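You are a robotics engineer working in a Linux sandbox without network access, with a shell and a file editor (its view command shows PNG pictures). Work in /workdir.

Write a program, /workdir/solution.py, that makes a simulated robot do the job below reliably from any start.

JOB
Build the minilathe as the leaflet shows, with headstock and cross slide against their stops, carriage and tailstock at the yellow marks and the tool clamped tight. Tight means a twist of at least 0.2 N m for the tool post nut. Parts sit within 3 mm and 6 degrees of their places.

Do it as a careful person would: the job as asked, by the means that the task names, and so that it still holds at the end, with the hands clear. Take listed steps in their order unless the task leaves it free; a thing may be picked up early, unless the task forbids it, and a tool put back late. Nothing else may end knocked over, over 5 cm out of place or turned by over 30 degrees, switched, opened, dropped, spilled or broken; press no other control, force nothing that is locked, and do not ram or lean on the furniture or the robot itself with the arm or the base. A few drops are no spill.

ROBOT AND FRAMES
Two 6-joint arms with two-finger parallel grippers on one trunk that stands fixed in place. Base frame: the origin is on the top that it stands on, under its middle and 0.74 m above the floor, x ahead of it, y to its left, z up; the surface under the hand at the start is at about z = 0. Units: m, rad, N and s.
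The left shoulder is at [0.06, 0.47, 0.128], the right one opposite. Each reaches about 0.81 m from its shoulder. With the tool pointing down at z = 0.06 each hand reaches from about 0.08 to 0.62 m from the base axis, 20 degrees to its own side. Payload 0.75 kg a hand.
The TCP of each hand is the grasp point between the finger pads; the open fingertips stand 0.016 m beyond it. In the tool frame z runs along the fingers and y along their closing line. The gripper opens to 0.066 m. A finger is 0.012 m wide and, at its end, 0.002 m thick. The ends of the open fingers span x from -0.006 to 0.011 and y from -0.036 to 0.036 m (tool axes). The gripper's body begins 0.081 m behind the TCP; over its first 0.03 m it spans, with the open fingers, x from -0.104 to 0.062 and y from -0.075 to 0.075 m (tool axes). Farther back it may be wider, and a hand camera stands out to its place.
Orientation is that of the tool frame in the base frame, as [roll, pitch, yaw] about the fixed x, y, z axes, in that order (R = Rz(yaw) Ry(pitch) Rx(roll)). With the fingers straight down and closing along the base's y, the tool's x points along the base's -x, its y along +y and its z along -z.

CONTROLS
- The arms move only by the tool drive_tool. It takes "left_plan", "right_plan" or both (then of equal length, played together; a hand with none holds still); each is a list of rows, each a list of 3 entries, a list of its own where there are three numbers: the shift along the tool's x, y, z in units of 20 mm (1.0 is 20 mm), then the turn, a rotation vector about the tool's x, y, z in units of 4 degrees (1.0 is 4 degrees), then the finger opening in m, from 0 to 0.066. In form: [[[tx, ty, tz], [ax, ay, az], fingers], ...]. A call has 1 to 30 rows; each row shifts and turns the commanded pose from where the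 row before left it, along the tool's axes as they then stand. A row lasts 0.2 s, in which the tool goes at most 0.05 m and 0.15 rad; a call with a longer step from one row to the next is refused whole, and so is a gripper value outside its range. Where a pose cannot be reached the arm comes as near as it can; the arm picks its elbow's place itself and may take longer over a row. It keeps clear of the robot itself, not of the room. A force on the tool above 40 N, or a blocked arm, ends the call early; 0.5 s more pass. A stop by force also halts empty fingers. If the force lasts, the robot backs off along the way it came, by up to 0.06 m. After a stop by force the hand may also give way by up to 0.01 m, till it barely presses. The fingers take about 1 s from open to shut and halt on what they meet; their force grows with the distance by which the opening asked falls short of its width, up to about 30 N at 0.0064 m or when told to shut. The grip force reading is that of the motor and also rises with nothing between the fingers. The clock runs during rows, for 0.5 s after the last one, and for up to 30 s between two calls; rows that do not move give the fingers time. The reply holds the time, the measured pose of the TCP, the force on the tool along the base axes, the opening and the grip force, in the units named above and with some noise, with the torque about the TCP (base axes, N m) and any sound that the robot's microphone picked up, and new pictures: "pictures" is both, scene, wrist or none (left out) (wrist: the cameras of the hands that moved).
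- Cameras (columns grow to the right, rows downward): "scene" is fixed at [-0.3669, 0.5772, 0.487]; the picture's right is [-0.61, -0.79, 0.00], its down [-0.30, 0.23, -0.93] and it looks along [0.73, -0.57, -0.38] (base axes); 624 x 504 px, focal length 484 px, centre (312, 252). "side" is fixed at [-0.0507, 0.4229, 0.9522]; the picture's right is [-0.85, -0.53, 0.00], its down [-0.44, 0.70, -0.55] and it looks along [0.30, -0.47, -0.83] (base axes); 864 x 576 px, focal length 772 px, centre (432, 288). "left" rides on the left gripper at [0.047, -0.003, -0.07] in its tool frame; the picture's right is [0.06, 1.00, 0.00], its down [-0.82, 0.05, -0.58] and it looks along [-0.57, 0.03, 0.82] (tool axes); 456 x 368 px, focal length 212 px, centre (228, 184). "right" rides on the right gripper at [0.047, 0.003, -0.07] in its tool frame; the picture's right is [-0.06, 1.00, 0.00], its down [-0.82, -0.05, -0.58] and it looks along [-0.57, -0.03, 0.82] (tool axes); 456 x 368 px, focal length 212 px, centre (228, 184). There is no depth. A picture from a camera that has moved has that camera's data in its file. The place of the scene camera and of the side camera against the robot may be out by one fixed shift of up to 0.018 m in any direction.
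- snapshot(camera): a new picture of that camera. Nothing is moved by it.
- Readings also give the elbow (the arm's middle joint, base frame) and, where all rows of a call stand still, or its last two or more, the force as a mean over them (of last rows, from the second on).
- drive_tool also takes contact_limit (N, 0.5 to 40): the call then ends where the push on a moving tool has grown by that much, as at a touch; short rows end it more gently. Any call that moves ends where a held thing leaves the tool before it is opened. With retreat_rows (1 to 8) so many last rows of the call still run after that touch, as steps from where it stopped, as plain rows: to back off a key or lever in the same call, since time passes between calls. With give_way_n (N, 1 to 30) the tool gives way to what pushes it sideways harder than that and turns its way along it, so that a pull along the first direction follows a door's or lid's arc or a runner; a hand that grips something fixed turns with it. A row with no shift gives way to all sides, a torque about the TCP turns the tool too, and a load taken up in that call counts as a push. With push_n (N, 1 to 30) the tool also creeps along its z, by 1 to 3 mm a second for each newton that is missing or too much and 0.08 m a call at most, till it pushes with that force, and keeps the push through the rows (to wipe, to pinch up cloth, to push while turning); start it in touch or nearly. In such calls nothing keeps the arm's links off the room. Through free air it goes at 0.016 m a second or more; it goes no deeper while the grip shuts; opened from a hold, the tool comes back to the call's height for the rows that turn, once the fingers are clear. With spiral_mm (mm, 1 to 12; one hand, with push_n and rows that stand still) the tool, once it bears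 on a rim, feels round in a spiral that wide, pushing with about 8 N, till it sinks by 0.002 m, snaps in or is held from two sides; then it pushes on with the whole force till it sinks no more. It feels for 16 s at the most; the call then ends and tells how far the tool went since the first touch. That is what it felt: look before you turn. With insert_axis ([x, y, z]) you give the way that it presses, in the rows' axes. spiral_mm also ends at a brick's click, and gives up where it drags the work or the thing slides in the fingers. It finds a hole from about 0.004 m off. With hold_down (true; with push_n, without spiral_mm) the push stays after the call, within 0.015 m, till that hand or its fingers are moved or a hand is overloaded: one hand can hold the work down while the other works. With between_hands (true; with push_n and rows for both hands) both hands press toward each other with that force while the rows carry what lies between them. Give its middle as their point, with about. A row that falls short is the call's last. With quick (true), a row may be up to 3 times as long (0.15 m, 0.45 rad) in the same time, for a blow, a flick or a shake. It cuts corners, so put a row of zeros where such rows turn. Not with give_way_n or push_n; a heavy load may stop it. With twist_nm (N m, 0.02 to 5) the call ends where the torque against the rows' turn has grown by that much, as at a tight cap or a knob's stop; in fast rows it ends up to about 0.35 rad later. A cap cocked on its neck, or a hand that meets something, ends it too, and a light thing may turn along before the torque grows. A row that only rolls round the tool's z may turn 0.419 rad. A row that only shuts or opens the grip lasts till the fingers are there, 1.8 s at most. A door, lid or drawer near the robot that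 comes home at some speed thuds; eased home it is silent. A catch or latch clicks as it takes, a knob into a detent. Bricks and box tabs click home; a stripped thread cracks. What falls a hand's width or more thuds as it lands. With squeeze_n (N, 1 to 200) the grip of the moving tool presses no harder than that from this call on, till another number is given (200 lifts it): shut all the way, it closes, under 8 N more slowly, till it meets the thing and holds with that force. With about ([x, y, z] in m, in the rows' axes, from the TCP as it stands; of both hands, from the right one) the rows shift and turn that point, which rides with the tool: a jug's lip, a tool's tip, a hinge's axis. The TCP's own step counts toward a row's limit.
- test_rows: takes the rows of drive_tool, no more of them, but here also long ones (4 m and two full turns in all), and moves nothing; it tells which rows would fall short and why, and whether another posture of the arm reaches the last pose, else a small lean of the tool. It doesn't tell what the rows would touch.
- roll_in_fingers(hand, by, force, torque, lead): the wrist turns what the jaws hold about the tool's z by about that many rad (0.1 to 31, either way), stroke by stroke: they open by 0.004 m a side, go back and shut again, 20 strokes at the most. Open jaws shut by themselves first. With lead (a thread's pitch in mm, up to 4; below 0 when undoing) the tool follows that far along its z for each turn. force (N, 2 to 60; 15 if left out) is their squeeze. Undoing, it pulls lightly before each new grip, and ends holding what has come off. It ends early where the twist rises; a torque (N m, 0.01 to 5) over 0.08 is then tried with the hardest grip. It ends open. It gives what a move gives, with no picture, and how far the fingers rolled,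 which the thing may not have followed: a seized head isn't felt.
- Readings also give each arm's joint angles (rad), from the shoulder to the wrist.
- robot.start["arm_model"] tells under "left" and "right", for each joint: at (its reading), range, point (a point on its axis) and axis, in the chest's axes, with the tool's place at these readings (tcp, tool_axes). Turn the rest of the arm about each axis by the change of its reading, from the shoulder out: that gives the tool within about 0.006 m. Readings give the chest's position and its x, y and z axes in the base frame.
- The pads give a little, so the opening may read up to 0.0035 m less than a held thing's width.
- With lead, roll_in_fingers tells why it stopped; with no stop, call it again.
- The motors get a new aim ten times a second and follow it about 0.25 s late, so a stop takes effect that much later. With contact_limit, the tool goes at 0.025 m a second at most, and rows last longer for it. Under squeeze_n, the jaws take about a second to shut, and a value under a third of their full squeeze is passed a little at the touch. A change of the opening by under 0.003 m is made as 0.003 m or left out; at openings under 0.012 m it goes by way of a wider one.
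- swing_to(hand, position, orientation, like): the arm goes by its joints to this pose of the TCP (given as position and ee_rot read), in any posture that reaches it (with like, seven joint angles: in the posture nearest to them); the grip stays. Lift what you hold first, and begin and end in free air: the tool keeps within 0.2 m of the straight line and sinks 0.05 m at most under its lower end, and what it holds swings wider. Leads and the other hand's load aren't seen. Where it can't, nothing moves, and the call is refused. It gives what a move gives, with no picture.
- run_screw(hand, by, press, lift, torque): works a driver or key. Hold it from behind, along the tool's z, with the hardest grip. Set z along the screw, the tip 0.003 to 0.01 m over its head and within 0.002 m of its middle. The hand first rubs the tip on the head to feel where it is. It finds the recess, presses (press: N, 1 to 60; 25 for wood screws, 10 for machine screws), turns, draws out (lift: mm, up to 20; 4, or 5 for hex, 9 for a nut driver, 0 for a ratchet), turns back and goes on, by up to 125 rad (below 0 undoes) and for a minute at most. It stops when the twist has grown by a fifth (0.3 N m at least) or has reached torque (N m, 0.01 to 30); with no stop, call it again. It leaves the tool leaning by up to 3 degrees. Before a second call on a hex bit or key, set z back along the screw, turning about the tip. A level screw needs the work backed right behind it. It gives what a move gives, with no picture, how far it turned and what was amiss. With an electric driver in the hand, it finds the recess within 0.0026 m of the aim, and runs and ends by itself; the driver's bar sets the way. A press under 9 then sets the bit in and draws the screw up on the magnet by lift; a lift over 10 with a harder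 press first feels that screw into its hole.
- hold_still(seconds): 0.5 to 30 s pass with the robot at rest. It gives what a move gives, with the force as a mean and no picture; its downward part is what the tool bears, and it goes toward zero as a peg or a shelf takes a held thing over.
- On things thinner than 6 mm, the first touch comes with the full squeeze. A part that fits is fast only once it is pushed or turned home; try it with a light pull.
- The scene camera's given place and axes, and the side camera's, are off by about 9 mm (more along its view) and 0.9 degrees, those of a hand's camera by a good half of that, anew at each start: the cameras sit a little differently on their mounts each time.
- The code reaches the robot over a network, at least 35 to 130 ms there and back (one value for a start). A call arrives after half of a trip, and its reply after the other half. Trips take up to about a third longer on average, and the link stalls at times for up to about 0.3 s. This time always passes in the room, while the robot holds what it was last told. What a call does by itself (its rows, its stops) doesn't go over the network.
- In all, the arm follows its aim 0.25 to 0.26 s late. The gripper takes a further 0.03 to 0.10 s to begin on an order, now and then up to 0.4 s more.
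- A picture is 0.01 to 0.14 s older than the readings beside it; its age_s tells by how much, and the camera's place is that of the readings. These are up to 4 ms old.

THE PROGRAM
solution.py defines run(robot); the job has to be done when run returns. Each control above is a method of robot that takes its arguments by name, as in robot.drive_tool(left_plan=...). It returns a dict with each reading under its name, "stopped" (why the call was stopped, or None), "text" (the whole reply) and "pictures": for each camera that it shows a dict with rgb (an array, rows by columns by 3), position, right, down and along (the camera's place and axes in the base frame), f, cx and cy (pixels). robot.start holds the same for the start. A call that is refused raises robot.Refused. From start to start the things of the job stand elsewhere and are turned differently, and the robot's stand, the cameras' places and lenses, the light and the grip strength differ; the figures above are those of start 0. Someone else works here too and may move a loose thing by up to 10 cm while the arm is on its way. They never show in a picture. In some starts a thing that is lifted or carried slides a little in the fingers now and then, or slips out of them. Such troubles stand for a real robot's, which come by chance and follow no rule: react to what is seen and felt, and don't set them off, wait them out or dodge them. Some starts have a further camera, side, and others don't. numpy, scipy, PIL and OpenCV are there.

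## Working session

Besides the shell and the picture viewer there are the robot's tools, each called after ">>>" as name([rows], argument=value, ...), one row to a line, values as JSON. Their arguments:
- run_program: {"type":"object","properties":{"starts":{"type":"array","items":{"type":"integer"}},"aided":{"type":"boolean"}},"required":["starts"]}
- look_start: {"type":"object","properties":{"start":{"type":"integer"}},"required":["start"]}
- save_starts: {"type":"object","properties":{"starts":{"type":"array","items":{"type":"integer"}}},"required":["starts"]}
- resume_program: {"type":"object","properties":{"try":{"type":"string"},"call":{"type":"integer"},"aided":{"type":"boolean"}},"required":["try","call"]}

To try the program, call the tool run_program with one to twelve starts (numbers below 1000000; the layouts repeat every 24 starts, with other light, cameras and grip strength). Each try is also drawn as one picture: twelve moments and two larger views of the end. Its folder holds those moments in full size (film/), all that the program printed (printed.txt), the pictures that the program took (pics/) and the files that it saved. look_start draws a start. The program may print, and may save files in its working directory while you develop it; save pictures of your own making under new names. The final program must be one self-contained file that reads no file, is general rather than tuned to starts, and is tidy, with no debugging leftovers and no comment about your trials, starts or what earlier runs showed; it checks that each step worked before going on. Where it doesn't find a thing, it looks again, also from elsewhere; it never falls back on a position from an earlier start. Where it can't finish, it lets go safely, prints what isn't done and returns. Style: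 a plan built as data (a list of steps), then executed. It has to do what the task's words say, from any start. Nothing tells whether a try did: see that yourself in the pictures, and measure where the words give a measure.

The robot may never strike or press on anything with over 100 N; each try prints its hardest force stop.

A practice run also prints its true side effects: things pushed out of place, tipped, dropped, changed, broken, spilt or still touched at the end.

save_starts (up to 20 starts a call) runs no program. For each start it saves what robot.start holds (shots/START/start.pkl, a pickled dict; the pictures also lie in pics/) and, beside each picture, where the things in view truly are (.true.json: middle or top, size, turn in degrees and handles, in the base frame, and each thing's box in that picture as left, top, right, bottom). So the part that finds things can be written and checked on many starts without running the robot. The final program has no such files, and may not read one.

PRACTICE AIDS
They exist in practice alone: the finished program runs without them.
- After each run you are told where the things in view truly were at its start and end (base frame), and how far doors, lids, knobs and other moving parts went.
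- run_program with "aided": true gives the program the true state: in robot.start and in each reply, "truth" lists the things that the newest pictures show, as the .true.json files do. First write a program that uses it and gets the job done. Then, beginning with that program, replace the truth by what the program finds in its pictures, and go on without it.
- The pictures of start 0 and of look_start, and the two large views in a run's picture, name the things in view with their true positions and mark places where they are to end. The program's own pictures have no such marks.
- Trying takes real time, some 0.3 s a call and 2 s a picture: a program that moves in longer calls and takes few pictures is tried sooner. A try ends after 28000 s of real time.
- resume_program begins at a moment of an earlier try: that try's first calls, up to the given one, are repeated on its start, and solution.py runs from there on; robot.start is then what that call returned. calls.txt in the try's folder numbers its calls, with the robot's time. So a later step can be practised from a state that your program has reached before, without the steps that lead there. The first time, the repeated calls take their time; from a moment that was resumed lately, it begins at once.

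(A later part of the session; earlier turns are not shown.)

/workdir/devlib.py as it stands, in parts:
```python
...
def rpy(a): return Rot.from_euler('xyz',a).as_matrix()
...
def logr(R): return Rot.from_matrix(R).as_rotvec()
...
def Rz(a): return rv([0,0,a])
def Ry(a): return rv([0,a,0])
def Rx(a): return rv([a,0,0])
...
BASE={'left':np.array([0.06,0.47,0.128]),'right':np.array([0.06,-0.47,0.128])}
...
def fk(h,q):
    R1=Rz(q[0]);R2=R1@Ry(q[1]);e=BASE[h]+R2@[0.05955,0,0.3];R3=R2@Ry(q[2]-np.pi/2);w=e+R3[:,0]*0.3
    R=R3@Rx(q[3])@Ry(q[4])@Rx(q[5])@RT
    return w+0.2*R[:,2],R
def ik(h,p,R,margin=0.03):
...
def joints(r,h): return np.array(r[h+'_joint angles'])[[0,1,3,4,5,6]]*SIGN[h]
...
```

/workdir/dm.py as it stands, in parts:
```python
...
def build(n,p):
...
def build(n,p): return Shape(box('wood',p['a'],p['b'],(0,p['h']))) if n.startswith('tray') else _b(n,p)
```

View /workdir/v/a.png

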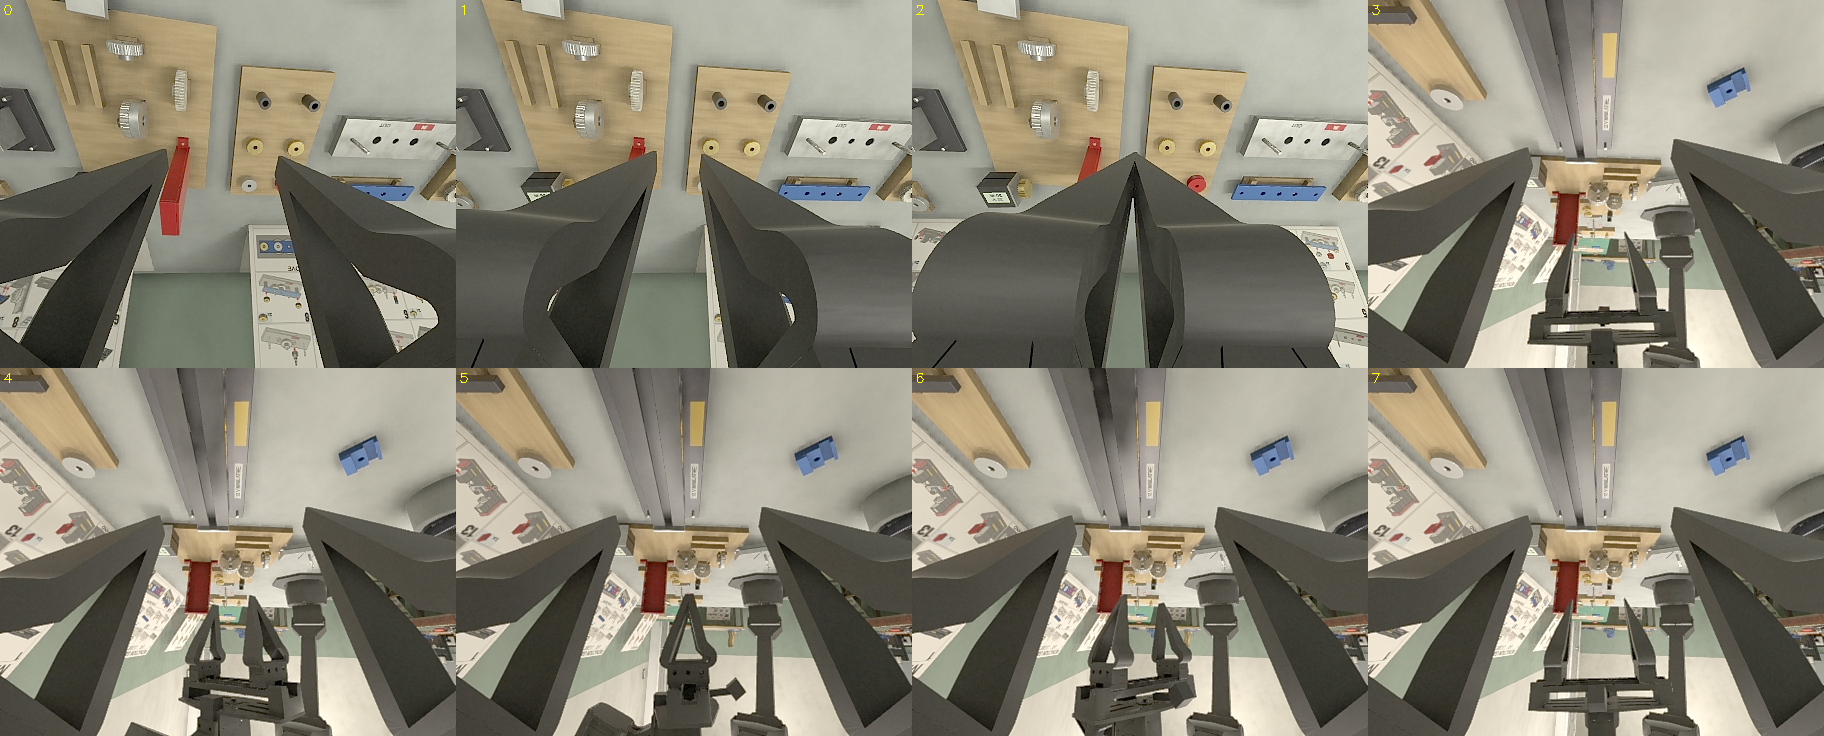

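```bash
cd /workdir; python3 - <<'E'
from devlib import *
np.set_printoptions(precision=3,suppress=True,linewidth=170)
L=pickle.load(open('log0.pkl','rb'))
for h in('right','left'):
    E=[];C=[];Dq=[];TR=[];B=[]
    for r in L:
        if r['hand']!=h or not r['pictures']: continue
        p,R=fk(h,joints(r,h));E.append(np.r_[(r[h+'_position']-p)*1000,np.degrees(logr(R.T@rpy(r[h+'_ee_rot'])))]);c=r['pictures'][h];C.append(R.T@np.c_[c['right'],c['down'],c['along']]);TR.append(R);B.append((c['position']-r[h+'_position'])*1000)
    print(h,'fk(joints) vs pose',np.mean(E,0),np.std(E,0),'cam',np.degrees(np.std([logr(C[0].T@c) for c in C],0)))
    A=np.concatenate([np.c_[R,np.eye(3)] for R in TR]);b=np.concatenate(B);x=np.linalg.lstsq(A,b)[0];print(x,np.std(A@x-b))
L=pickle.load(open('log1.pkl','rb'));h='right';line=''
for r in L:
    t=r.get('tag','')
    if 'time' not in r or not t or t[0]=='g': continue
    q=joints(r,h);qc=ik(h,*r['cmd'][h],-1)
    if t[0]=='j': j=int(t[1]);line+=' %.2f'%np.degrees(q-qc)[j]
    else:
        if line: print('j',j,line);line=''
        print(t,r['time'],np.round(np.degrees(q-qc),2))
print(sorted(set(np.round([joints(r,h)[5] for r in L if 'time' in r],3)))[:30])
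E
```

```text
right fk(joints) vs pose [ 0.006  0.034  0.294 -0.004 -0.055  0.051] [0.235 0.247 0.273 0.066 0.047 0.052] cam [0.066 0.054 0.063]
[ 47.37    2.861 -69.904  -1.825   0.695  -0.273] 0.17039582250288804
left fk(joints) vs pose [-0.046 -0.003  0.301  0.004 -0.044 -0.04 ] [0.258 0.217 0.303 0.054 0.06  0.058] cam [0.062 0.044 0.065]
[ 47.317  -2.835 -70.148   0.859  -0.047  -0.628] 0.15130198434052058
big 2.8 [-0.25  0.12  0.57 -0.4   0.02 -0.25]
wait 3.6 [-0.25  0.12  0.57 -0.52 -0.1  -0.25]
wait 4.3 [-0.25  0.12  0.57 -0.52 -0.1  -0.25]
wait 5.1 [-0.25  0.23  0.46 -0.52 -0.1  -0.25]
wait 5.9 [-0.25  0.23  0.46 -0.52 -0.1  -0.25]
wait 6.6 [-0.25  0.23  0.46 -0.52 -0.1  -0.25]
hold5 12.2 [-0.25  0.23  0.34 -0.52 -0.1  -0.25]
j 0  -0.27 -0.23 -0.19 -0.33 -0.26 -0.13 0.12 0.14 0.11 0.24 0.06 0.15
hold2 26.3 [ 0.1   0.35  0.29 -0.52 -0.21  0.04]
j 1  0.16 0.02 -0.11 -0.19 0.05 0.30 0.55 0.80 1.05 1.30 1.34 1.44
hold2 40.5 [ 0.1   1.32  0.06 -0.52  0.13  0.04]
j 2  -0.19 -0.33 -0.46 -0.26 -0.35 -0.34 -0.09 0.16 0.41 0.15 0.36 0.29
hold2 54.7 [ 0.1   1.04  0.17 -0.52  0.19  0.04]
j 3  -0.77 -0.67 -0.86 -0.83 -0.98 -0.62 -0.37 -0.53 -0.28 -0.43 -0.33 -0.40
hold2 68.9 [-0.02  0.81  0.06 -0.4   0.19  0.15]
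j 4  -0.06 -0.08 -0.04 -0.12 -0.22 0.08 0.33 0.01 0.26 0.51 0.49 0.53
hold2 83.0 [-0.02  0.75 -0.06 -0.4   0.53  0.15]
j 5  -0.10 -0.12 -0.37 -0.21 -0.14 -0.13 0.12 0.37 0.28 0.36 0.57 0.04
hold2 97.2 [-0.02  0.75 -0.11 -0.4   0.19  0.04]
back 99.9 [-0.13  1.72 -0.46 -0.4  -0.27  0.15]
shake 102.5 [ 0.1   1.15  0.17 -0.57 -0.27  0.15]
back 105.2 [ 0.15  0.   -0.11 -0.52  0.88  0.27]
shake 107.8 [-0.02  0.41 -0.11 -0.52  0.3  -0.02]
back 110.5 [ 0.15  0.52 -0.11 -0.57  0.59 -0.13]
shake 113.1 [ 0.1   0.52  0.06 -0.52  0.13  0.15]
[np.float64(-1.187), np.float64(0.552), np.float64(0.623), np.float64(0.625), np.float64(0.627), np.float64(0.628), np.float64(0.63), np.float64(0.632), np.float64(0.634), np.float64(0.641), np.float64(0.646), np.float64(0.651), np.float64(0.654), np.float64(0.66), np.float64(0.731)]
```

```bash
cd /workdir; python3 - <<'E'
from devlib import *
np.set_printoptions(precision=3,suppress=True,linewidth=170)
def axes(h,q):
    R1=Rz(q[0]);R2=R1@Ry(q[1]);b=BASE[h];e=b+R2@[0.05955,0,0.3];R3=R2@Ry(q[2]-np.pi/2);w=e+R3[:,0]*0.3;R4=R3@Rx(q[3]);R5=R4@Ry(q[4])
    return np.array([b,b,e,w,w,w]),np.array([[0,0,1],R1[:,1],R1[:,1],R3[:,0],R4[:,1],R5[:,0]])
def data(L,h):
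    T=[];E=[];Q=[]
    for r in L:
        if 'time' not in r: continue
        q=joints(r,h);qc=ik(h,*r['cmd'][h],-1);O,A=axes(h,q);p=np.array(r[h+'_position'])
        T.append(np.cross(A,p-O)@r[h+'_force']+A@r[h+'_moment']);E.append(np.degrees(q-qc));Q.append(np.degrees(q))
    return np.array(T),np.array(E),np.array(Q)
L=pickle.load(open('log1.pkl','rb'));T,E,Q=data(L[:93],'right')
for j in range(6):
    c=np.polyfit(E[:,j],T[:,j],1);print(j,'Nm/deg %.3f'%c[0],'zero at %.2f'%(-c[1]/c[0]),'noise deg %.3f'%(np.std(T[:,j]-np.polyval(c,E[:,j]))/c[0]),'range',T[:,j].min(),T[:,j].max())
    if j==0:K=[]
    K.append(c[0])
L=pickle.load(open('log0.pkl','rb'));T,E,Q=data(L[:26],'right')
for i in range(0,26,2): print(Q[i].round(),'sag',(E[i]-T[i]/K).round(2),'tau',T[i].round(2))
T,E,Q=data(L[38:51],'right')
for i in range(0,13,3): print(Q[i].round(),'sag',(E[i]-T[i]/K).round(2),'tau',T[i].round(2))
E
```

```text
0 Nm/deg 0.345 zero at -0.03 noise deg 0.561 range -0.50736 0.45417
1 Nm/deg 0.476 zero at 0.08 noise deg 0.854 range -0.8075651585989218 1.581657308444674
2 Nm/deg 3.970 zero at 0.04 noise deg 0.239 range -2.8758112154804762 2.638900128781027
3 Nm/deg 0.271 zero at -0.53 noise deg 0.417 range -0.28262189801276894 0.3218730907180557
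4 Nm/deg 0.382 zero at 0.10 noise deg 2.257 range -1.9468467557046611 1.7270272996151395
5 Nm/deg 0.036 zero at 0.11 noise deg 0.627 range -0.06178316320259691 0.0501806262377484
[  18.   13.  102.   -0.   65. -161.] sag [ 0.5   2.7  -0.48 -0.3   0.47 -0.14] tau [-0.18 -1.17 -1.1   0.   -0.04  0.02]
[ 44.  17.  92. -25.  96. 137.] sag [-0.46  1.69  0.04  0.73 -0.18  0.17] tau [ 0.21 -0.88 -0.93 -0.29  0.12 -0.01]
[ 28.  -9. 130.  -1.  59.  28.] sag [ 0.49  1.84  0.06 -0.24  0.1   0.41] tau [-0.1  -0.96 -1.13 -0.07  0.04 -0.  ]
[ 10.  -1. 121.   0.  59. -80.] sag [-0.09  2.02 -0.29 -0.5   0.06 -1.07] tau [ 0.06 -0.91 -1.04  0.13  0.    0.04]
[  1.   8. 100.  -7.  79. 138.] sag [ 0.13  2.22 -0.3   0.19 -0.18  0.22] tau [ 0.02 -1.17 -0.88  0.02  0.21 -0.01]
[  1.  -1. 112.  -8.  62.  50.] sag [ 0.08  2.51 -0.32 -0.37  0.36 -0.63] tau [ 0.09 -1.15 -1.19  0.07 -0.03  0.05]
[ -8.  -1. 112.   9.  63. -57.] sag [-0.16  1.7  -0.1  -0.41  0.73  1.17] tau [ 0.11 -0.99 -1.19  0.02 -0.1  -0.02]
[  -7.    9.   99.    6.   79. -144.] sag [ 0.14  1.66  0.23 -0.01  0.03  0.45] tau [-0.06 -0.87 -1.06 -0.03 -0.07 -0.01]
[ 30.   3. 116. -30.  82. 130.] sag [-0.42  1.53 -0.59  0.68 -0.01 -0.26] tau [ 0.15 -0.73 -0.86 -0.16  0.22 -0.  ]
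[ -2. -29. 154.   3.  20.  -4.] sag [ 1.49  2.09  0.05 -2.03  1.32  0.2 ] tau [-0.34 -1.12 -1.64  0.02 -0.4   0.07]
[  -8.   -3.  112.    6.   78. -144.] sag [ 0.23  1.66 -0.19  0.07 -0.26  0.66] tau [-0.02 -0.87 -0.8   0.01  0.22 -0.02]
[  19.    4.  119.   11.   91. -164.] sag [-0.45  0.38 -0.45 -1.19 -1.25  0.45] tau [ 0.19 -0.37 -0.    0.31  0.55  0.01]
[ 58.  -0. 124. -19.  87. 154.] sag [-0.62  0.35 -0.19 -1.06 -0.26  0.75] tau [ 0.21 -0.25 -0.51  0.1   0.23 -0.02]
[  30.   30.   78.   17.  102. -151.] sag [ 0.54  1.46 -0.31 -0.48 -0.37 -0.06] tau [-0.19 -1.02 -0.74  0.26  0.28  0.01]
[ 63.  -6. 131. -45.  47.  93.] sag [-0.58  1.25 -0.83  0.68  0.98 -1.23] tau [ 0.19 -0.69 -1.13 -0.17 -0.14  0.04]
[  36.    6.  106.   10.   69. -103.] sag [ 0.1   2.07 -0.64 -0.45  0.79  1.05] tau [ 0.04 -1.22 -1.25  0.08 -0.04 -0.03]
[ 71.  13. 106. -41.  56.  94.] sag [-0.93  2.35 -1.01  1.13  1.1  -2.8 ] tau [ 0.21 -1.18 -1.28 -0.22 -0.13  0.07]
[ 48.  21.  84.  10.  74. -90.] sag [-0.36  2.13 -1.13 -0.37  0.35  0.08] tau [ 0.09 -1.11 -0.49  0.06  0.21 -0.  ]
```

```bash
cd /workdir; cat > t4.py <<'E'
from devlib import *
np.set_printoptions(precision=3,suppress=True,linewidth=170)
def axes(h,q):
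    R1=Rz(q[0]);R2=R1@Ry(q[1]);b=BASE[h];e=b+R2@[0.05955,0,0.3];R3=R2@Ry(q[2]-np.pi/2);w=e+R3[:,0]*0.3;R4=R3@Rx(q[3]);R5=R4@Ry(q[4])
    return np.array([b,b,e,w,w,w]),np.array([[0,0,1],R1[:,1],R1[:,1],R3[:,0],R4[:,1],R5[:,0]])
def data(L,h):
    T=[];E=[];Q=[]
    for r in L:
        if 'time' not in r: continue
        q=joints(r,h);qc=ik(h,*r['cmd'][h],-1);O,A=axes(h,q);p=O[4]
        T.append(np.cross(A,p-O)@r[h+'_force']+A@r[h+'_moment']);E.append(np.degrees(q-qc));Q.append(np.degrees(q))
    return np.array(T),np.array(E),np.array(Q)
L=pickle.load(open('log1.pkl','rb'));T,E,Q=data(L[:93],'right')
for j in range(6):
    c=np.polyfit(E[:,j],T[:,j],1);print(j,'Nm/deg %.3f'%c[0],'zero at %.2f'%(-c[1]/c[0]),'noise deg %.3f'%(np.std(T[:,j]-np.polyval(c,E[:,j]))/c[0]),'range',T[:,j].min(),T[:,j].max())
    if j==0:K=[]
    K.append(c[0])
W=np.array([r['right_force']+r['right_moment'] for r in L[:93] if 'time' in r]);A=np.c_[E,np.ones(len(E))];c=np.linalg.lstsq(A,W)[0];print(c,np.std(A@c-W,0))
L=pickle.load(open('log0.pkl','rb'));T,E,Q=data(L[:26],'right')
for i in range(0,26,3): print(Q[i].round(),'sag',(E[i]-T[i]/K).round(2),'tau',T[i].round(2))
T,E,Q=data(L[38:51],'right')
for i in range(0,13,3): print(Q[i].round(),'sag',(E[i]-T[i]/K).round(2),'tau',T[i].round(2))
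E
python3 t4.py
```

```text
0 Nm/deg 0.319 zero at -0.04 noise deg 0.616 range -0.5062789504242204 0.46138710961786217
1 Nm/deg 2.146 zero at 0.55 noise deg 0.194 range -1.4619060207041612 2.3481135922313268
2 Nm/deg 1.367 zero at -0.07 noise deg 0.289 range -0.983141990783822 1.2082185597805442
3 Nm/deg 0.217 zero at -0.49 noise deg 0.195 range -0.12205507958107664 0.12739298211688493
4 Nm/deg 0.223 zero at 0.01 noise deg 0.662 range -0.2418718715592654 0.2522154619259335
5 Nm/deg 0.034 zero at 0.10 noise deg 0.657 range -0.06229513643114106 0.050247815727225635
[[ 2.187  3.868 -0.809  0.039 -0.157 -0.015]
 [ 3.696  5.127 -1.8    0.031  0.025 -0.007]
 [-6.094 -7.184 -5.132  0.017  0.09  -0.01 ]
 [-0.698 -0.777 -0.432  0.182  0.136 -0.022]
 [-4.35  -5.274 -1.476 -0.233  0.158  0.018]
 [-2.722 -2.684 -2.435  0.336 -0.232 -0.022]
 [-1.695 -2.484  1.158  0.056  0.052 -0.004]] [1.303 1.708 0.974 0.101 0.084 0.022]
[  18.   13.  102.   -0.   65. -161.] sag [ 0.55  0.68 -0.14 -0.65 -0.56 -0.15] tau [-0.18 -0.92 -0.85  0.08  0.21  0.02]
[ 29.  -4. 115. -11.  66.  78.] sag [-0.18  0.54  0.18 -0.92 -0.77 -1.65] tau [ 0.06 -0.88 -1.04  0.11  0.23  0.05]
[ 10.  -1. 121.   0.  59. -80.] sag [-0.11  0.44  0.05 -0.38 -0.93 -1.13] tau [ 0.06 -0.68 -0.82  0.08  0.22  0.04]
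[ 23.  11. 102. -32.  84. 121.] sag [ 1.06  0.24 -0.16 -0.6  -0.8  -0.24] tau [-0.36 -0.77 -0.62  0.15  0.22 -0.  ]
[ -8.  -1. 112.   9.  63. -57.] sag [-0.28 -0.07  0.23  0.26 -0.51  1.21] tau [ 0.14 -0.67 -0.86 -0.13  0.22 -0.02]
[  5.  -3. 112.  -6.  78. 142.] sag [ 0.73  0.02  0.35 -0.32 -0.87  0.07] tau [-0.19 -0.77 -0.85  0.12  0.22  0.  ]
[ -2. -29. 154.   3.  20.  -4.] sag [ 1.13 -0.03  0.39 -2.36 -0.69  0.1 ] tau [-0.2  -0.51 -1.03  0.09  0.21  0.07]
[  7.  -5. 134. -40.  62. 120.] sag [-0.18 -0.44 -0.07  0.11 -0.36 -1.83] tau [ 0.07 -0.32 -0.71  0.12  0.2   0.05]
[ 58.  -0. 124. -19.  87. 154.] sag [-0.73 -0.06  0.05 -0.97 -0.69  0.77] tau [ 0.23 -0.25 -0.5   0.06  0.23 -0.02]
[  30.   30.   78.   17.  102. -151.] sag [ 0.4  -0.19  0.09 -0.04 -0.64 -0.06] tau [-0.13 -1.09 -0.8   0.11  0.22  0.01]
[ 63.  -6. 131. -45.  47.  93.] sag [-0.01 -0.06 -0.58 -0.31 -0.22 -1.27] tau [-0.   -0.29 -0.73  0.08  0.18  0.04]
[  36.    6.  106.   10.   69. -103.] sag [-0.05 -0.04 -0.22  0.16 -0.18  1.09] tau [ 0.09 -0.98 -1.01 -0.07  0.2  -0.03]
[ 71.  13. 106. -41.  56.  94.] sag [-0.33  0.24 -0.68 -0.13 -0.19 -2.86] tau [ 0.01 -0.78 -0.89  0.1   0.21  0.07]
[ 48.  21.  84.  10.  74. -90.] sag [-0.29  0.38 -0.79  0.04  0.63  0.09] tau [ 0.06 -1.26 -0.63 -0.04  0.06 -0.  ]
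```

>>> run_program(starts=[1,3,9])

```text
start 1: the program ran to its end; ended at 110 s after 80 calls; force stops 5, the hardest at 58 N; side effects: none; picture: runs/007_start1/film.png
truly, at the start (base frame, m): lathe bed middle [0.332, -0.104, 0.026], turned -90.0 degrees; headstock middle [0.429, -0.351, 0.038], turned 85.0 degrees; spindle gear middle [0.297, 0.25, 0.033], turned -92.0 degrees; motor unit middle [0.467, 0.05, 0.02], turned 115.0 degrees; gear guard middle [0.41, 0.252, 0.078], turned -90.0 degrees; lathe chuck middle [0.339, 0.188, 0.035], turned -91.0 degrees; carriage middle [0.288, -0.371, 0.029], turned -15.0 degrees; cross slide middle [0.287, 0.128, 0.038], turned -90.0 degrees; tool post middle [0.147, 0.026, 0.006], turned -46.0 degrees; turning tool middle [0.456, -0.133, 0.023], turned -95.0 degrees; clamp ring middle [0.248, -0.167, 0.004], turned 146.0 degrees; tailstock middle [0.512, -0.509, 0.034], turned -167.0 degrees; tail centre middle [0.315, -0.474, 0.028], turned 105.0 degrees; end stop middle [0.323, -0.612, 0.021], turned -158.0 degrees; handwheel middle [0.262, 0.19, 0.029], turned -90.0 degrees; handwheel middle [0.219, -0.464, 0.029], turned -75.0 degrees
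truly, at the end (base frame, m): lathe bed middle [0.332, -0.104, 0.026], turned -90.0 degrees; headstock middle [0.429, -0.351, 0.038], turned 85.0 degrees; spindle gear middle [0.297, 0.25, 0.033], turned -92.0 degrees; motor unit middle [0.467, 0.05, 0.02], turned 115.0 degrees; gear guard middle [0.41, 0.252, 0.078], turned -90.0 degrees; lathe chuck middle [0.339, 0.188, 0.035], turned -91.0 degrees; carriage middle [0.288, -0.371, 0.029], turned -15.0 degrees; cross slide middle [0.287, 0.128, 0.038], turned -90.0 degrees; tool post middle [0.147, 0.026, 0.006], turned -46.0 degrees; turning tool middle [0.456, -0.133, 0.023], turned -95.0 degrees; clamp ring middle [0.248, -0.167, 0.004], turned 146.0 degrees; tailstock middle [0.512, -0.509, 0.034], turned -167.0 degrees; tail centre middle [0.315, -0.474, 0.028], turned 105.0 degrees; end stop middle [0.323, -0.612, 0.021], turned -158.0 degrees; handwheel middle [0.262, 0.19, 0.029], turned -90.0 degrees; handwheel middle [0.219, -0.464, 0.029], turned -75.0 degrees
stopped in row 3 (right hand): the force on the tool passed its limit at 45 N (the readings are from after the stop); the commanded pose is now the measured one
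stopped in row 3 (right hand): the force on the tool passed its limit at 46 N (the readings are from after the stop); the commanded pose is now the measured one
stopped in row 3 (right hand): the force on the tool passed its limit at 40 N (the readings are from after the stop); the commanded pose is now the measured one
stopped in row 3 (right hand): the force on the tool passed its limit at 58 N (the readings are from after the stop); the commanded pose is now the measured one
stopped in row 4 (right hand): the force on the tool passed its limit at 42 N (the readings are from after the stop); the commanded pose is now the measured one
real 80.49039435386658 sim 110.2 t0 603.098822593689 cpu cpu  14720 0 2169 349153 158 0 75 6 0 0
 0.08 0.11 0.08 1/138 1713

start 3: the program ran to its end; ended at 111 s after 80 calls; force stops 6, the hardest at 54 N; side effects: none; picture: runs/007_start3/film.png
truly, at the start (base frame, m): lathe bed middle [0.332, -0.154, 0.026], turned -90.0 degrees; headstock middle [0.465, -0.46, 0.038], turned 3.0 degrees; spindle gear middle [0.254, 0.21, 0.033], turned -89.0 degrees; motor unit middle [0.444, 0.128, 0.028], turned 38.0 degrees; gear guard middle [0.367, 0.213, 0.078], turned -89.0 degrees; lathe chuck middle [0.297, 0.149, 0.035], turned -92.0 degrees; carriage middle [0.333, -0.48, 0.029], turned 2.0 degrees; cross slide middle [0.193, 0.043, 0.038], turned 2.0 degrees; tool post middle [0.445, 0.011, 0.006], turned 139.0 degrees; turning tool middle [0.474, -0.175, 0.023], turned -93.0 degrees; clamp ring middle [0.233, -0.063, 0.004], turned -4.0 degrees; tailstock middle [0.54, -0.572, 0.03], turned 173.0 degrees; tail centre middle [0.355, -0.568, 0.028], turned 106.0 degrees; end stop middle [0.417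, -0.638, 0.013], turned -74.0 degrees; handwheel middle [0.22, 0.15, 0.029], turned -89.0 degrees; handwheel middle [0.259, -0.561, 0.029], turned -80.0 degrees
truly, at the end (base frame, m): lathe bed middle [0.332, -0.154, 0.026], turned -90.0 degrees; headstock middle [0.465, -0.46, 0.038], turned 3.0 degrees; spindle gear middle [0.254, 0.21, 0.033], turned -89.0 degrees; motor unit middle [0.444, 0.128, 0.028], turned 38.0 degrees; gear guard middle [0.367, 0.213, 0.078], turned -89.0 degrees; lathe chuck middle [0.297, 0.149, 0.035], turned -92.0 degrees; carriage middle [0.333, -0.48, 0.029], turned 2.0 degrees; cross slide middle [0.193, 0.043, 0.038], turned 2.0 degrees; tool post middle [0.445, 0.011, 0.006], turned 139.0 degrees; turning tool middle [0.474, -0.175, 0.023], turned -93.0 degrees; clamp ring middle [0.233, -0.063, 0.004], turned -4.0 degrees; tailstock middle [0.54, -0.572, 0.03], turned 173.0 degrees; tail centre middle [0.355, -0.568, 0.028], turned 106.0 degrees; end stop middle [0.417, -0.638, 0.013], turned -74.0 degrees; handwheel middle [0.22, 0.15, 0.029], turned -89.0 degrees; handwheel middle [0.259, -0.561, 0.029], turned -80.0 degrees
stopped in row 1 (right hand): the force on the tool passed its limit at 47 N (the readings are from after the stop); the commanded pose is now the measured one
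stopped in row 3 (right hand): the force on the tool passed its limit at 44 N (the readings are from after the stop); the commanded pose is now the measured one
stopped in row 3 (right hand): the force on the tool passed its limit at 54 N (the readings are from after the stop); the commanded pose is now the measured one
stopped in row 3 (right hand): the force on the tool passed its limit at 40 N (the readings are from after the stop); the commanded pose is now the measured one
stopped in row 3 (right hand): the force on the tool passed its limit at 48 N (the readings are from after the stop); the commanded pose is now the measured one
stopped in row 5 (right hand): the force on the tool passed its limit at 43 N (the readings are from after the stop); the commanded pose is now the measured one
real 83.69580578804016 sim 111.0 t0 604.3422150611877 cpu cpu  14736 0 2172 350024 158 0 75 6 0 0
 0.08 0.10 0.08 1/132 1713

start 9: the program ran to its end; ended at 109 s after 80 calls; force stops 6, the hardest at 48 N; side effects: none; picture: runs/007_start9/film.png
truly, at the start (base frame, m): lathe bed middle [0.332, -0.104, 0.026], turned -90.0 degrees; headstock middle [0.454, -0.461, 0.038], turned -13.0 degrees; spindle gear middle [0.287, 0.257, 0.033], turned -83.0 degrees; motor unit middle [0.475, 0.146, 0.027], turned 150.0 degrees; gear guard middle [0.4, 0.26, 0.078], turned -89.0 degrees; lathe chuck middle [0.33, 0.196, 0.035], turned -95.0 degrees; carriage middle [0.316, -0.398, 0.029], turned -152.0 degrees; cross slide middle [0.185, 0.116, 0.026], turned 164.0 degrees; tool post middle [0.223, -0.242, 0.006], turned 16.0 degrees; turning tool middle [0.448, -0.085, 0.023], turned -90.0 degrees; clamp ring middle [0.351, -0.297, 0.004], turned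 80.0 degrees; tailstock middle [0.426, -0.596, 0.023], turned -67.0 degrees; tail centre middle [0.296, -0.492, 0.028], turned 85.0 degrees; end stop middle [0.267, -0.601, 0.021], turned 125.0 degrees; handwheel middle [0.253, 0.198, 0.029], turned -89.0 degrees; handwheel middle [0.209, -0.451, 0.029], turned -95.0 degrees
truly, at the end (base frame, m): lathe bed middle [0.332, -0.104, 0.026], turned -90.0 degrees; headstock middle [0.454, -0.461, 0.038], turned -13.0 degrees; spindle gear middle [0.287, 0.257, 0.033], turned -83.0 degrees; motor unit middle [0.475, 0.146, 0.027], turned 150.0 degrees; gear guard middle [0.4, 0.26, 0.078], turned -89.0 degrees; lathe chuck middle [0.33, 0.196, 0.035], turned -95.0 degrees; carriage middle [0.316, -0.398, 0.029], turned -152.0 degrees; cross slide middle [0.185, 0.116, 0.026], turned 164.0 degrees; tool post middle [0.223, -0.242, 0.006], turned 16.0 degrees; turning tool middle [0.448, -0.085, 0.023], turned -90.0 degrees; clamp ring middle [0.351, -0.297, 0.004], turned 80.0 degrees; tailstock middle [0.426, -0.596, 0.023], turned -67.0 degrees; tail centre middle [0.296, -0.492, 0.028], turned 85.0 degrees; end stop middle [0.267, -0.601, 0.021], turned 125.0 degrees; handwheel middle [0.253, 0.198, 0.029], turned -89.0 degrees; handwheel middle [0.209, -0.451, 0.029], turned -95.0 degrees
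stopped in row 1 (right hand): the force on the tool passed its limit at 46 N (the readings are from after the stop); the commanded pose is now the measured one
stopped in row 3 (right hand): the force on the tool passed its limit at 45 N (the readings are from after the stop); the commanded pose is now the measured one
stopped in row 3 (right hand): the force on the tool passed its limit at 45 N (the readings are from after the stop); the commanded pose is now the measured one
stopped in row 4 (right hand): the force on the tool passed its limit at 42 N (the readings are from after the stop); the commanded pose is now the measured one
stopped in row 3 (right hand): the force on the tool passed its limit at 48 N (the readings are from after the stop); the commanded pose is now the measured one
stopped in row 5 (right hand): the force on the tool passed its limit at 41 N (the readings are from after the stop); the commanded pose is now the measured one
real 83.47114658355713 sim 108.8 t0 602.7883901596069 cpu cpu  14730 0 2170 349677 158 0 75 6 0 0
 0.08 0.10 0.08 1/135 1713
```

```bash
cd /workdir
cat > t4.py <<'E'
import pickle
from src.d_arm import *
np.set_printoptions(precision=2,suppress=True,linewidth=170)
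A=Arm('right',pickle.load(open('shots/1/start.pkl','rb')))
for s in(1,3,9):
    L=pickle.load(open(f'runs/007_start{s}/log.pkl','rb'));F=[l for l in L if l['tag']=='fine']
    E=np.array([l['err'] for l in F]).reshape(15,4,6);Q=np.array([l['q']-l['goal'] for l in F]).reshape(15,4,6)/DEG
    print(s,'pos err by iter',np.sqrt((E[:,:,:3]**2).sum(2).mean(0)),'joint mean',Q[:,3].mean(0),'sd',Q[:,3].std(0))
    if s==1:
        for k in(0,1,6,7,12): print('  ',((F[4*k]['goal']-L[[id(x) for x in L].index(id(F[4*k]))-1]['q'])/DEG),'->',*Q[k,[0,1,3]])
    for l in L:
        if l['tag'] in('press','down') and s!=3:
            if l['tag']=='down' and s!=1: continue
            T,O,Ax=A.frames(l['q']);tau=np.cross(Ax,T[:3,3]-O)@l['F']/1000+Ax@l['M']
            print(l['tag'],l.get('W',[])[:3],T[:3,3],l['F'],l['M'],'defl',(l['q']-l['aims'][-1])/DEG,'tau',tau)
E
python3 t4.py
```

```text
1 pos err by iter [3.27 1.93 1.9  2.69] joint mean [ 0.03  0.02 -0.41 -0.16  0.34 -0.01] sd [0.09 0.24 0.73 0.19 0.42 0.14]
   [-0.87 -0.64  0.12  0.43  0.71 -0.69] -> [ 0.27 -0.05 -0.03 -0.18  0.45  0.11] [ 0.18 -0.07  0.19 -0.42 -0.07 -0.08] [-0.03 -0.06 -0.2  -0.29  0.23 -0.11]
   [ 0.32  1.05 -1.56  0.29  0.54  0.39] -> [ 0.03 -0.26  0.14 -0.27  0.38  0.02] [ 0.03 -0.24  0.05 -0.27  0.36  0.11] [ 0.   -0.14  0.   -0.2   0.04  0.1 ]
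   [-0.76 -1.03  4.07  0.21 -2.79 -0.68] -> [-0.07  0.72 -1.52 -0.31  1.12  0.01] [ 0.13  0.66 -0.93 -0.51  0.38 -0.01] [ 0.09  0.11 -0.66 -0.29  0.35 -0.  ]
   [ 0.79 -1.37  2.26  0.29 -0.7   0.88] -> [ 0.31  0.68 -0.43 -0.13  0.09  0.01] [ 0.13  0.43 -0.57 -0.15  0.15 -0.12] [ 0.06  0.39 -1.62 -0.38  0.78 -0.11]
   [ 1.62  0.82 -2.85 -0.11  1.88  1.71] -> [-0.22 -0.46  0.25  0.06  0.21 -0.2 ] [-0.14  0.05  0.08  0.    0.17 -0.05] [-0.1   0.08 -0.04  0.2   0.29 -0.33]
down [] [ 150.39 -249.87   45.45] [-0.9  1.1  3.7] [-0.17, 0.05, -0.01] defl [-0.2  -0.4  -0.33 -0.34  0.2  -0.34] tau [ 0.29 -0.76 -0.95  0.19  0.04  0.01]
down [] [ 150.54 -249.64   36.22] [0.  1.5 3.6] [-0.21, 0.08, 0.01] defl [-0.   -0.3  -0.61 -0.32  0.66 -0.15] tau [ 0.15 -0.76 -1.14  0.07 -0.05 -0.01]
down [] [ 150.58 -248.89   29.66] [0.2 1.  3.3] [-0.24, 0.05, 0.01] defl [ 0.12 -0.39 -0.64 -0.66  0.56  0.56] tau [ 0.06 -0.65 -0.89 -0.01  0.04 -0.01]
down [] [ 151.84 -249.97   24.4 ] [0.  0.8 4.2] [-0.21, 0.07, -0.02] defl [-0.04 -0.52 -0.69 -0.5   0.89  0.17] tau [ 0.05 -0.86 -0.99  0.04  0.07  0.02]
down [] [ 151.15 -250.27   18.59] [0.5 1.1 3.6] [-0.19, 0.06, 0.02] defl [-0.3  -0.64 -0.61 -0.53  0.97  0.03] tau [ 0.01 -0.79 -1.06 -0.03 -0.04 -0.02]
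down [] [ 150.8  -250.39   14.36] [-1.9 -3.8 24.1] [-0.25, 0.02, -0.07] defl [-0.25 -1.04 -0.64 -0.5   1.35  0.48] tau [ 0.   -5.01 -2.96  0.03  1.08  0.07]
press [0, 0, -8] [ 150.7  -250.4    14.43] [1.9 7.  6.5] [-0.16, 0.15, -0.02] defl [ 0.04 -0.57 -0.73 -0.03 -0.01 -0.03] tau [ 0.2  -2.16 -4.14  0.18 -1.24  0.02]
press [0, 0, -16] [ 150.54 -250.3    14.33] [ 2.7 10.4 21.2] [-0.09, 0.06, -0.04] defl [ 0.23 -1.47 -1.46 -0.3  -0.06  0.21] tau [ 0.31 -6.14 -8.72  0.21 -2.03  0.04]
press [0, 0, -25] [ 150.3  -249.86   14.6 ] [ 0.   0.5 -0.7] [0.19, -0.01, -0.05] defl [ 0.4  -2.56 -2.29 -0.44 -0.15  0.28] tau [-0.   -0.07 -0.23  0.1  -0.27  0.05]
press [6, 0, -25] [ 150.51 -249.97   14.52] [-0.4 -1.6  2. ] [0.22, -0.07, -0.06] defl [ 1.19 -2.43 -1.85  1.09  0.49  0.51] tau [-0.12 -0.52  0.04  0.02  0.1   0.06]
press [-6, 0, -25] [ 150.72 -250.24   14.43] [0.6 0.7 1.9] [0.16, -0.01, -0.04] defl [-1.27 -2.67 -2.69 -0.78 -0.81 -0.79] tau [-0.11 -0.7  -0.91  0.03 -0.33  0.04]
press [0, 6, -25] [ 150.62 -250.07   14.4 ] [ 0.9 -0.8  4.1] [0.21, -0.05, -0.02] defl [-0.63 -2.29 -1.15 -0.04  1.3  -0.29] tau [-0.29 -1.14 -0.9  -0.11 -0.14  0.02]
press [0, -6, -25] [ 150.54 -250.16   14.45] [0.1 0.5 1.4] [0.21, -0.11, 0.02] defl [ 0.5  -2.91 -3.25  0.47 -1.85  0.1 ] tau [ 0.04 -0.63 -0.74 -0.02 -0.34 -0.02]
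press [0, 0, -8] [ 150.62 -250.37   14.48] [2.2 3.6 7.3] [0.06, -0.06, 0.02] defl [-0.23 -0.68 -0.62  0.46 -0.17 -0.51] tau [-0.14 -2.29 -3.33 -0.12 -0.92 -0.02]
3 pos err by iter [2.47 1.83 2.01 2.3 ] joint mean [ 0.02  0.05 -0.34 -0.17  0.25  0.14] sd [0.03 0.24 0.51 0.12 0.37 0.14]
9 pos err by iter [2.48 1.7  1.43 2.49] joint mean [ 0.06  0.04 -0.16 -0.22  0.21 -0.01] sd [0.11 0.1  0.46 0.1  0.25 0.17]
press [0, 0, -8] [ 150.06 -252.08   17.02] [ 1.3  2.2 11.3] [-0.11, 0.09, -0.05] defl [ 0.04 -0.53 -0.67 -0.01 -0.27  0.01] tau [-0.14 -2.81 -3.26  0.01 -0.35  0.05]
press [0, 0, -16] [ 149.97 -252.07   16.95] [ 0.2  2.2 29.3] [-0.1, 0.01, 0.07] defl [ 0.05 -1.42 -1.41  0.   -0.27  0.01] tau [ 0.22 -7.05 -6.85  0.01 -0.28 -0.07]
press [0, 0, -25] [ 150.23 -252.19   17.02] [-1.1 -1.8  1.2] [0.19, -0.16, 0.03] defl [ 0.11 -2.44 -2.26 -0.22 -0.21  0.19] tau [ 0.11 -0.29  0.38 -0.03  0.18 -0.03]
press [6, 0, -25] [ 150.08 -252.16   17.02] [ 0.6 -1.2  1. ] [0.16, -0.16, 0.06] defl [ 1.   -2.33 -1.82  1.35  0.43  0.19] tau [-0.18 -0.35 -0.05 -0.25 -0.03 -0.06]
press [-6, 0, -25] [ 150.34 -252.28   17.02] [-0.7 -1.3  0.2] [0.21, -0.15, 0.09] defl [-0.89 -2.57 -2.68 -1.59 -0.86  0.18] tau [ 0.12 -0.14  0.32 -0.08  0.04 -0.09]
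press [0, 6, -25] [ 150.14 -252.08   17.07] [ 0.8 -2.5  1.1] [0.22, -0.14, -0.03] defl [-0.47 -2.22 -1.15 -0.42  1.26  0.07] tau [-0.43 -0.29  0.35 -0.25  0.15  0.03]
press [0, -6, -25] [ 150.11 -252.15   17.06] [ 0.4 -0.7  0.2] [0.2, -0.15, 0.02] defl [ 0.47 -2.81 -3.23  0.45 -1.91  0.09] tau [-0.13 -0.23 -0.08 -0.15 -0.14 -0.02]
press [0, 0, -8] [ 150.21 -252.34   17.01] [0.5 0.7 7.7] [0.24, -0.15, 0.04] defl [-0.08 -0.56 -0.63  0.11 -0.27 -0.34] tau [-0.01 -2.19 -2.22 -0.09 -0.43 -0.04]
```

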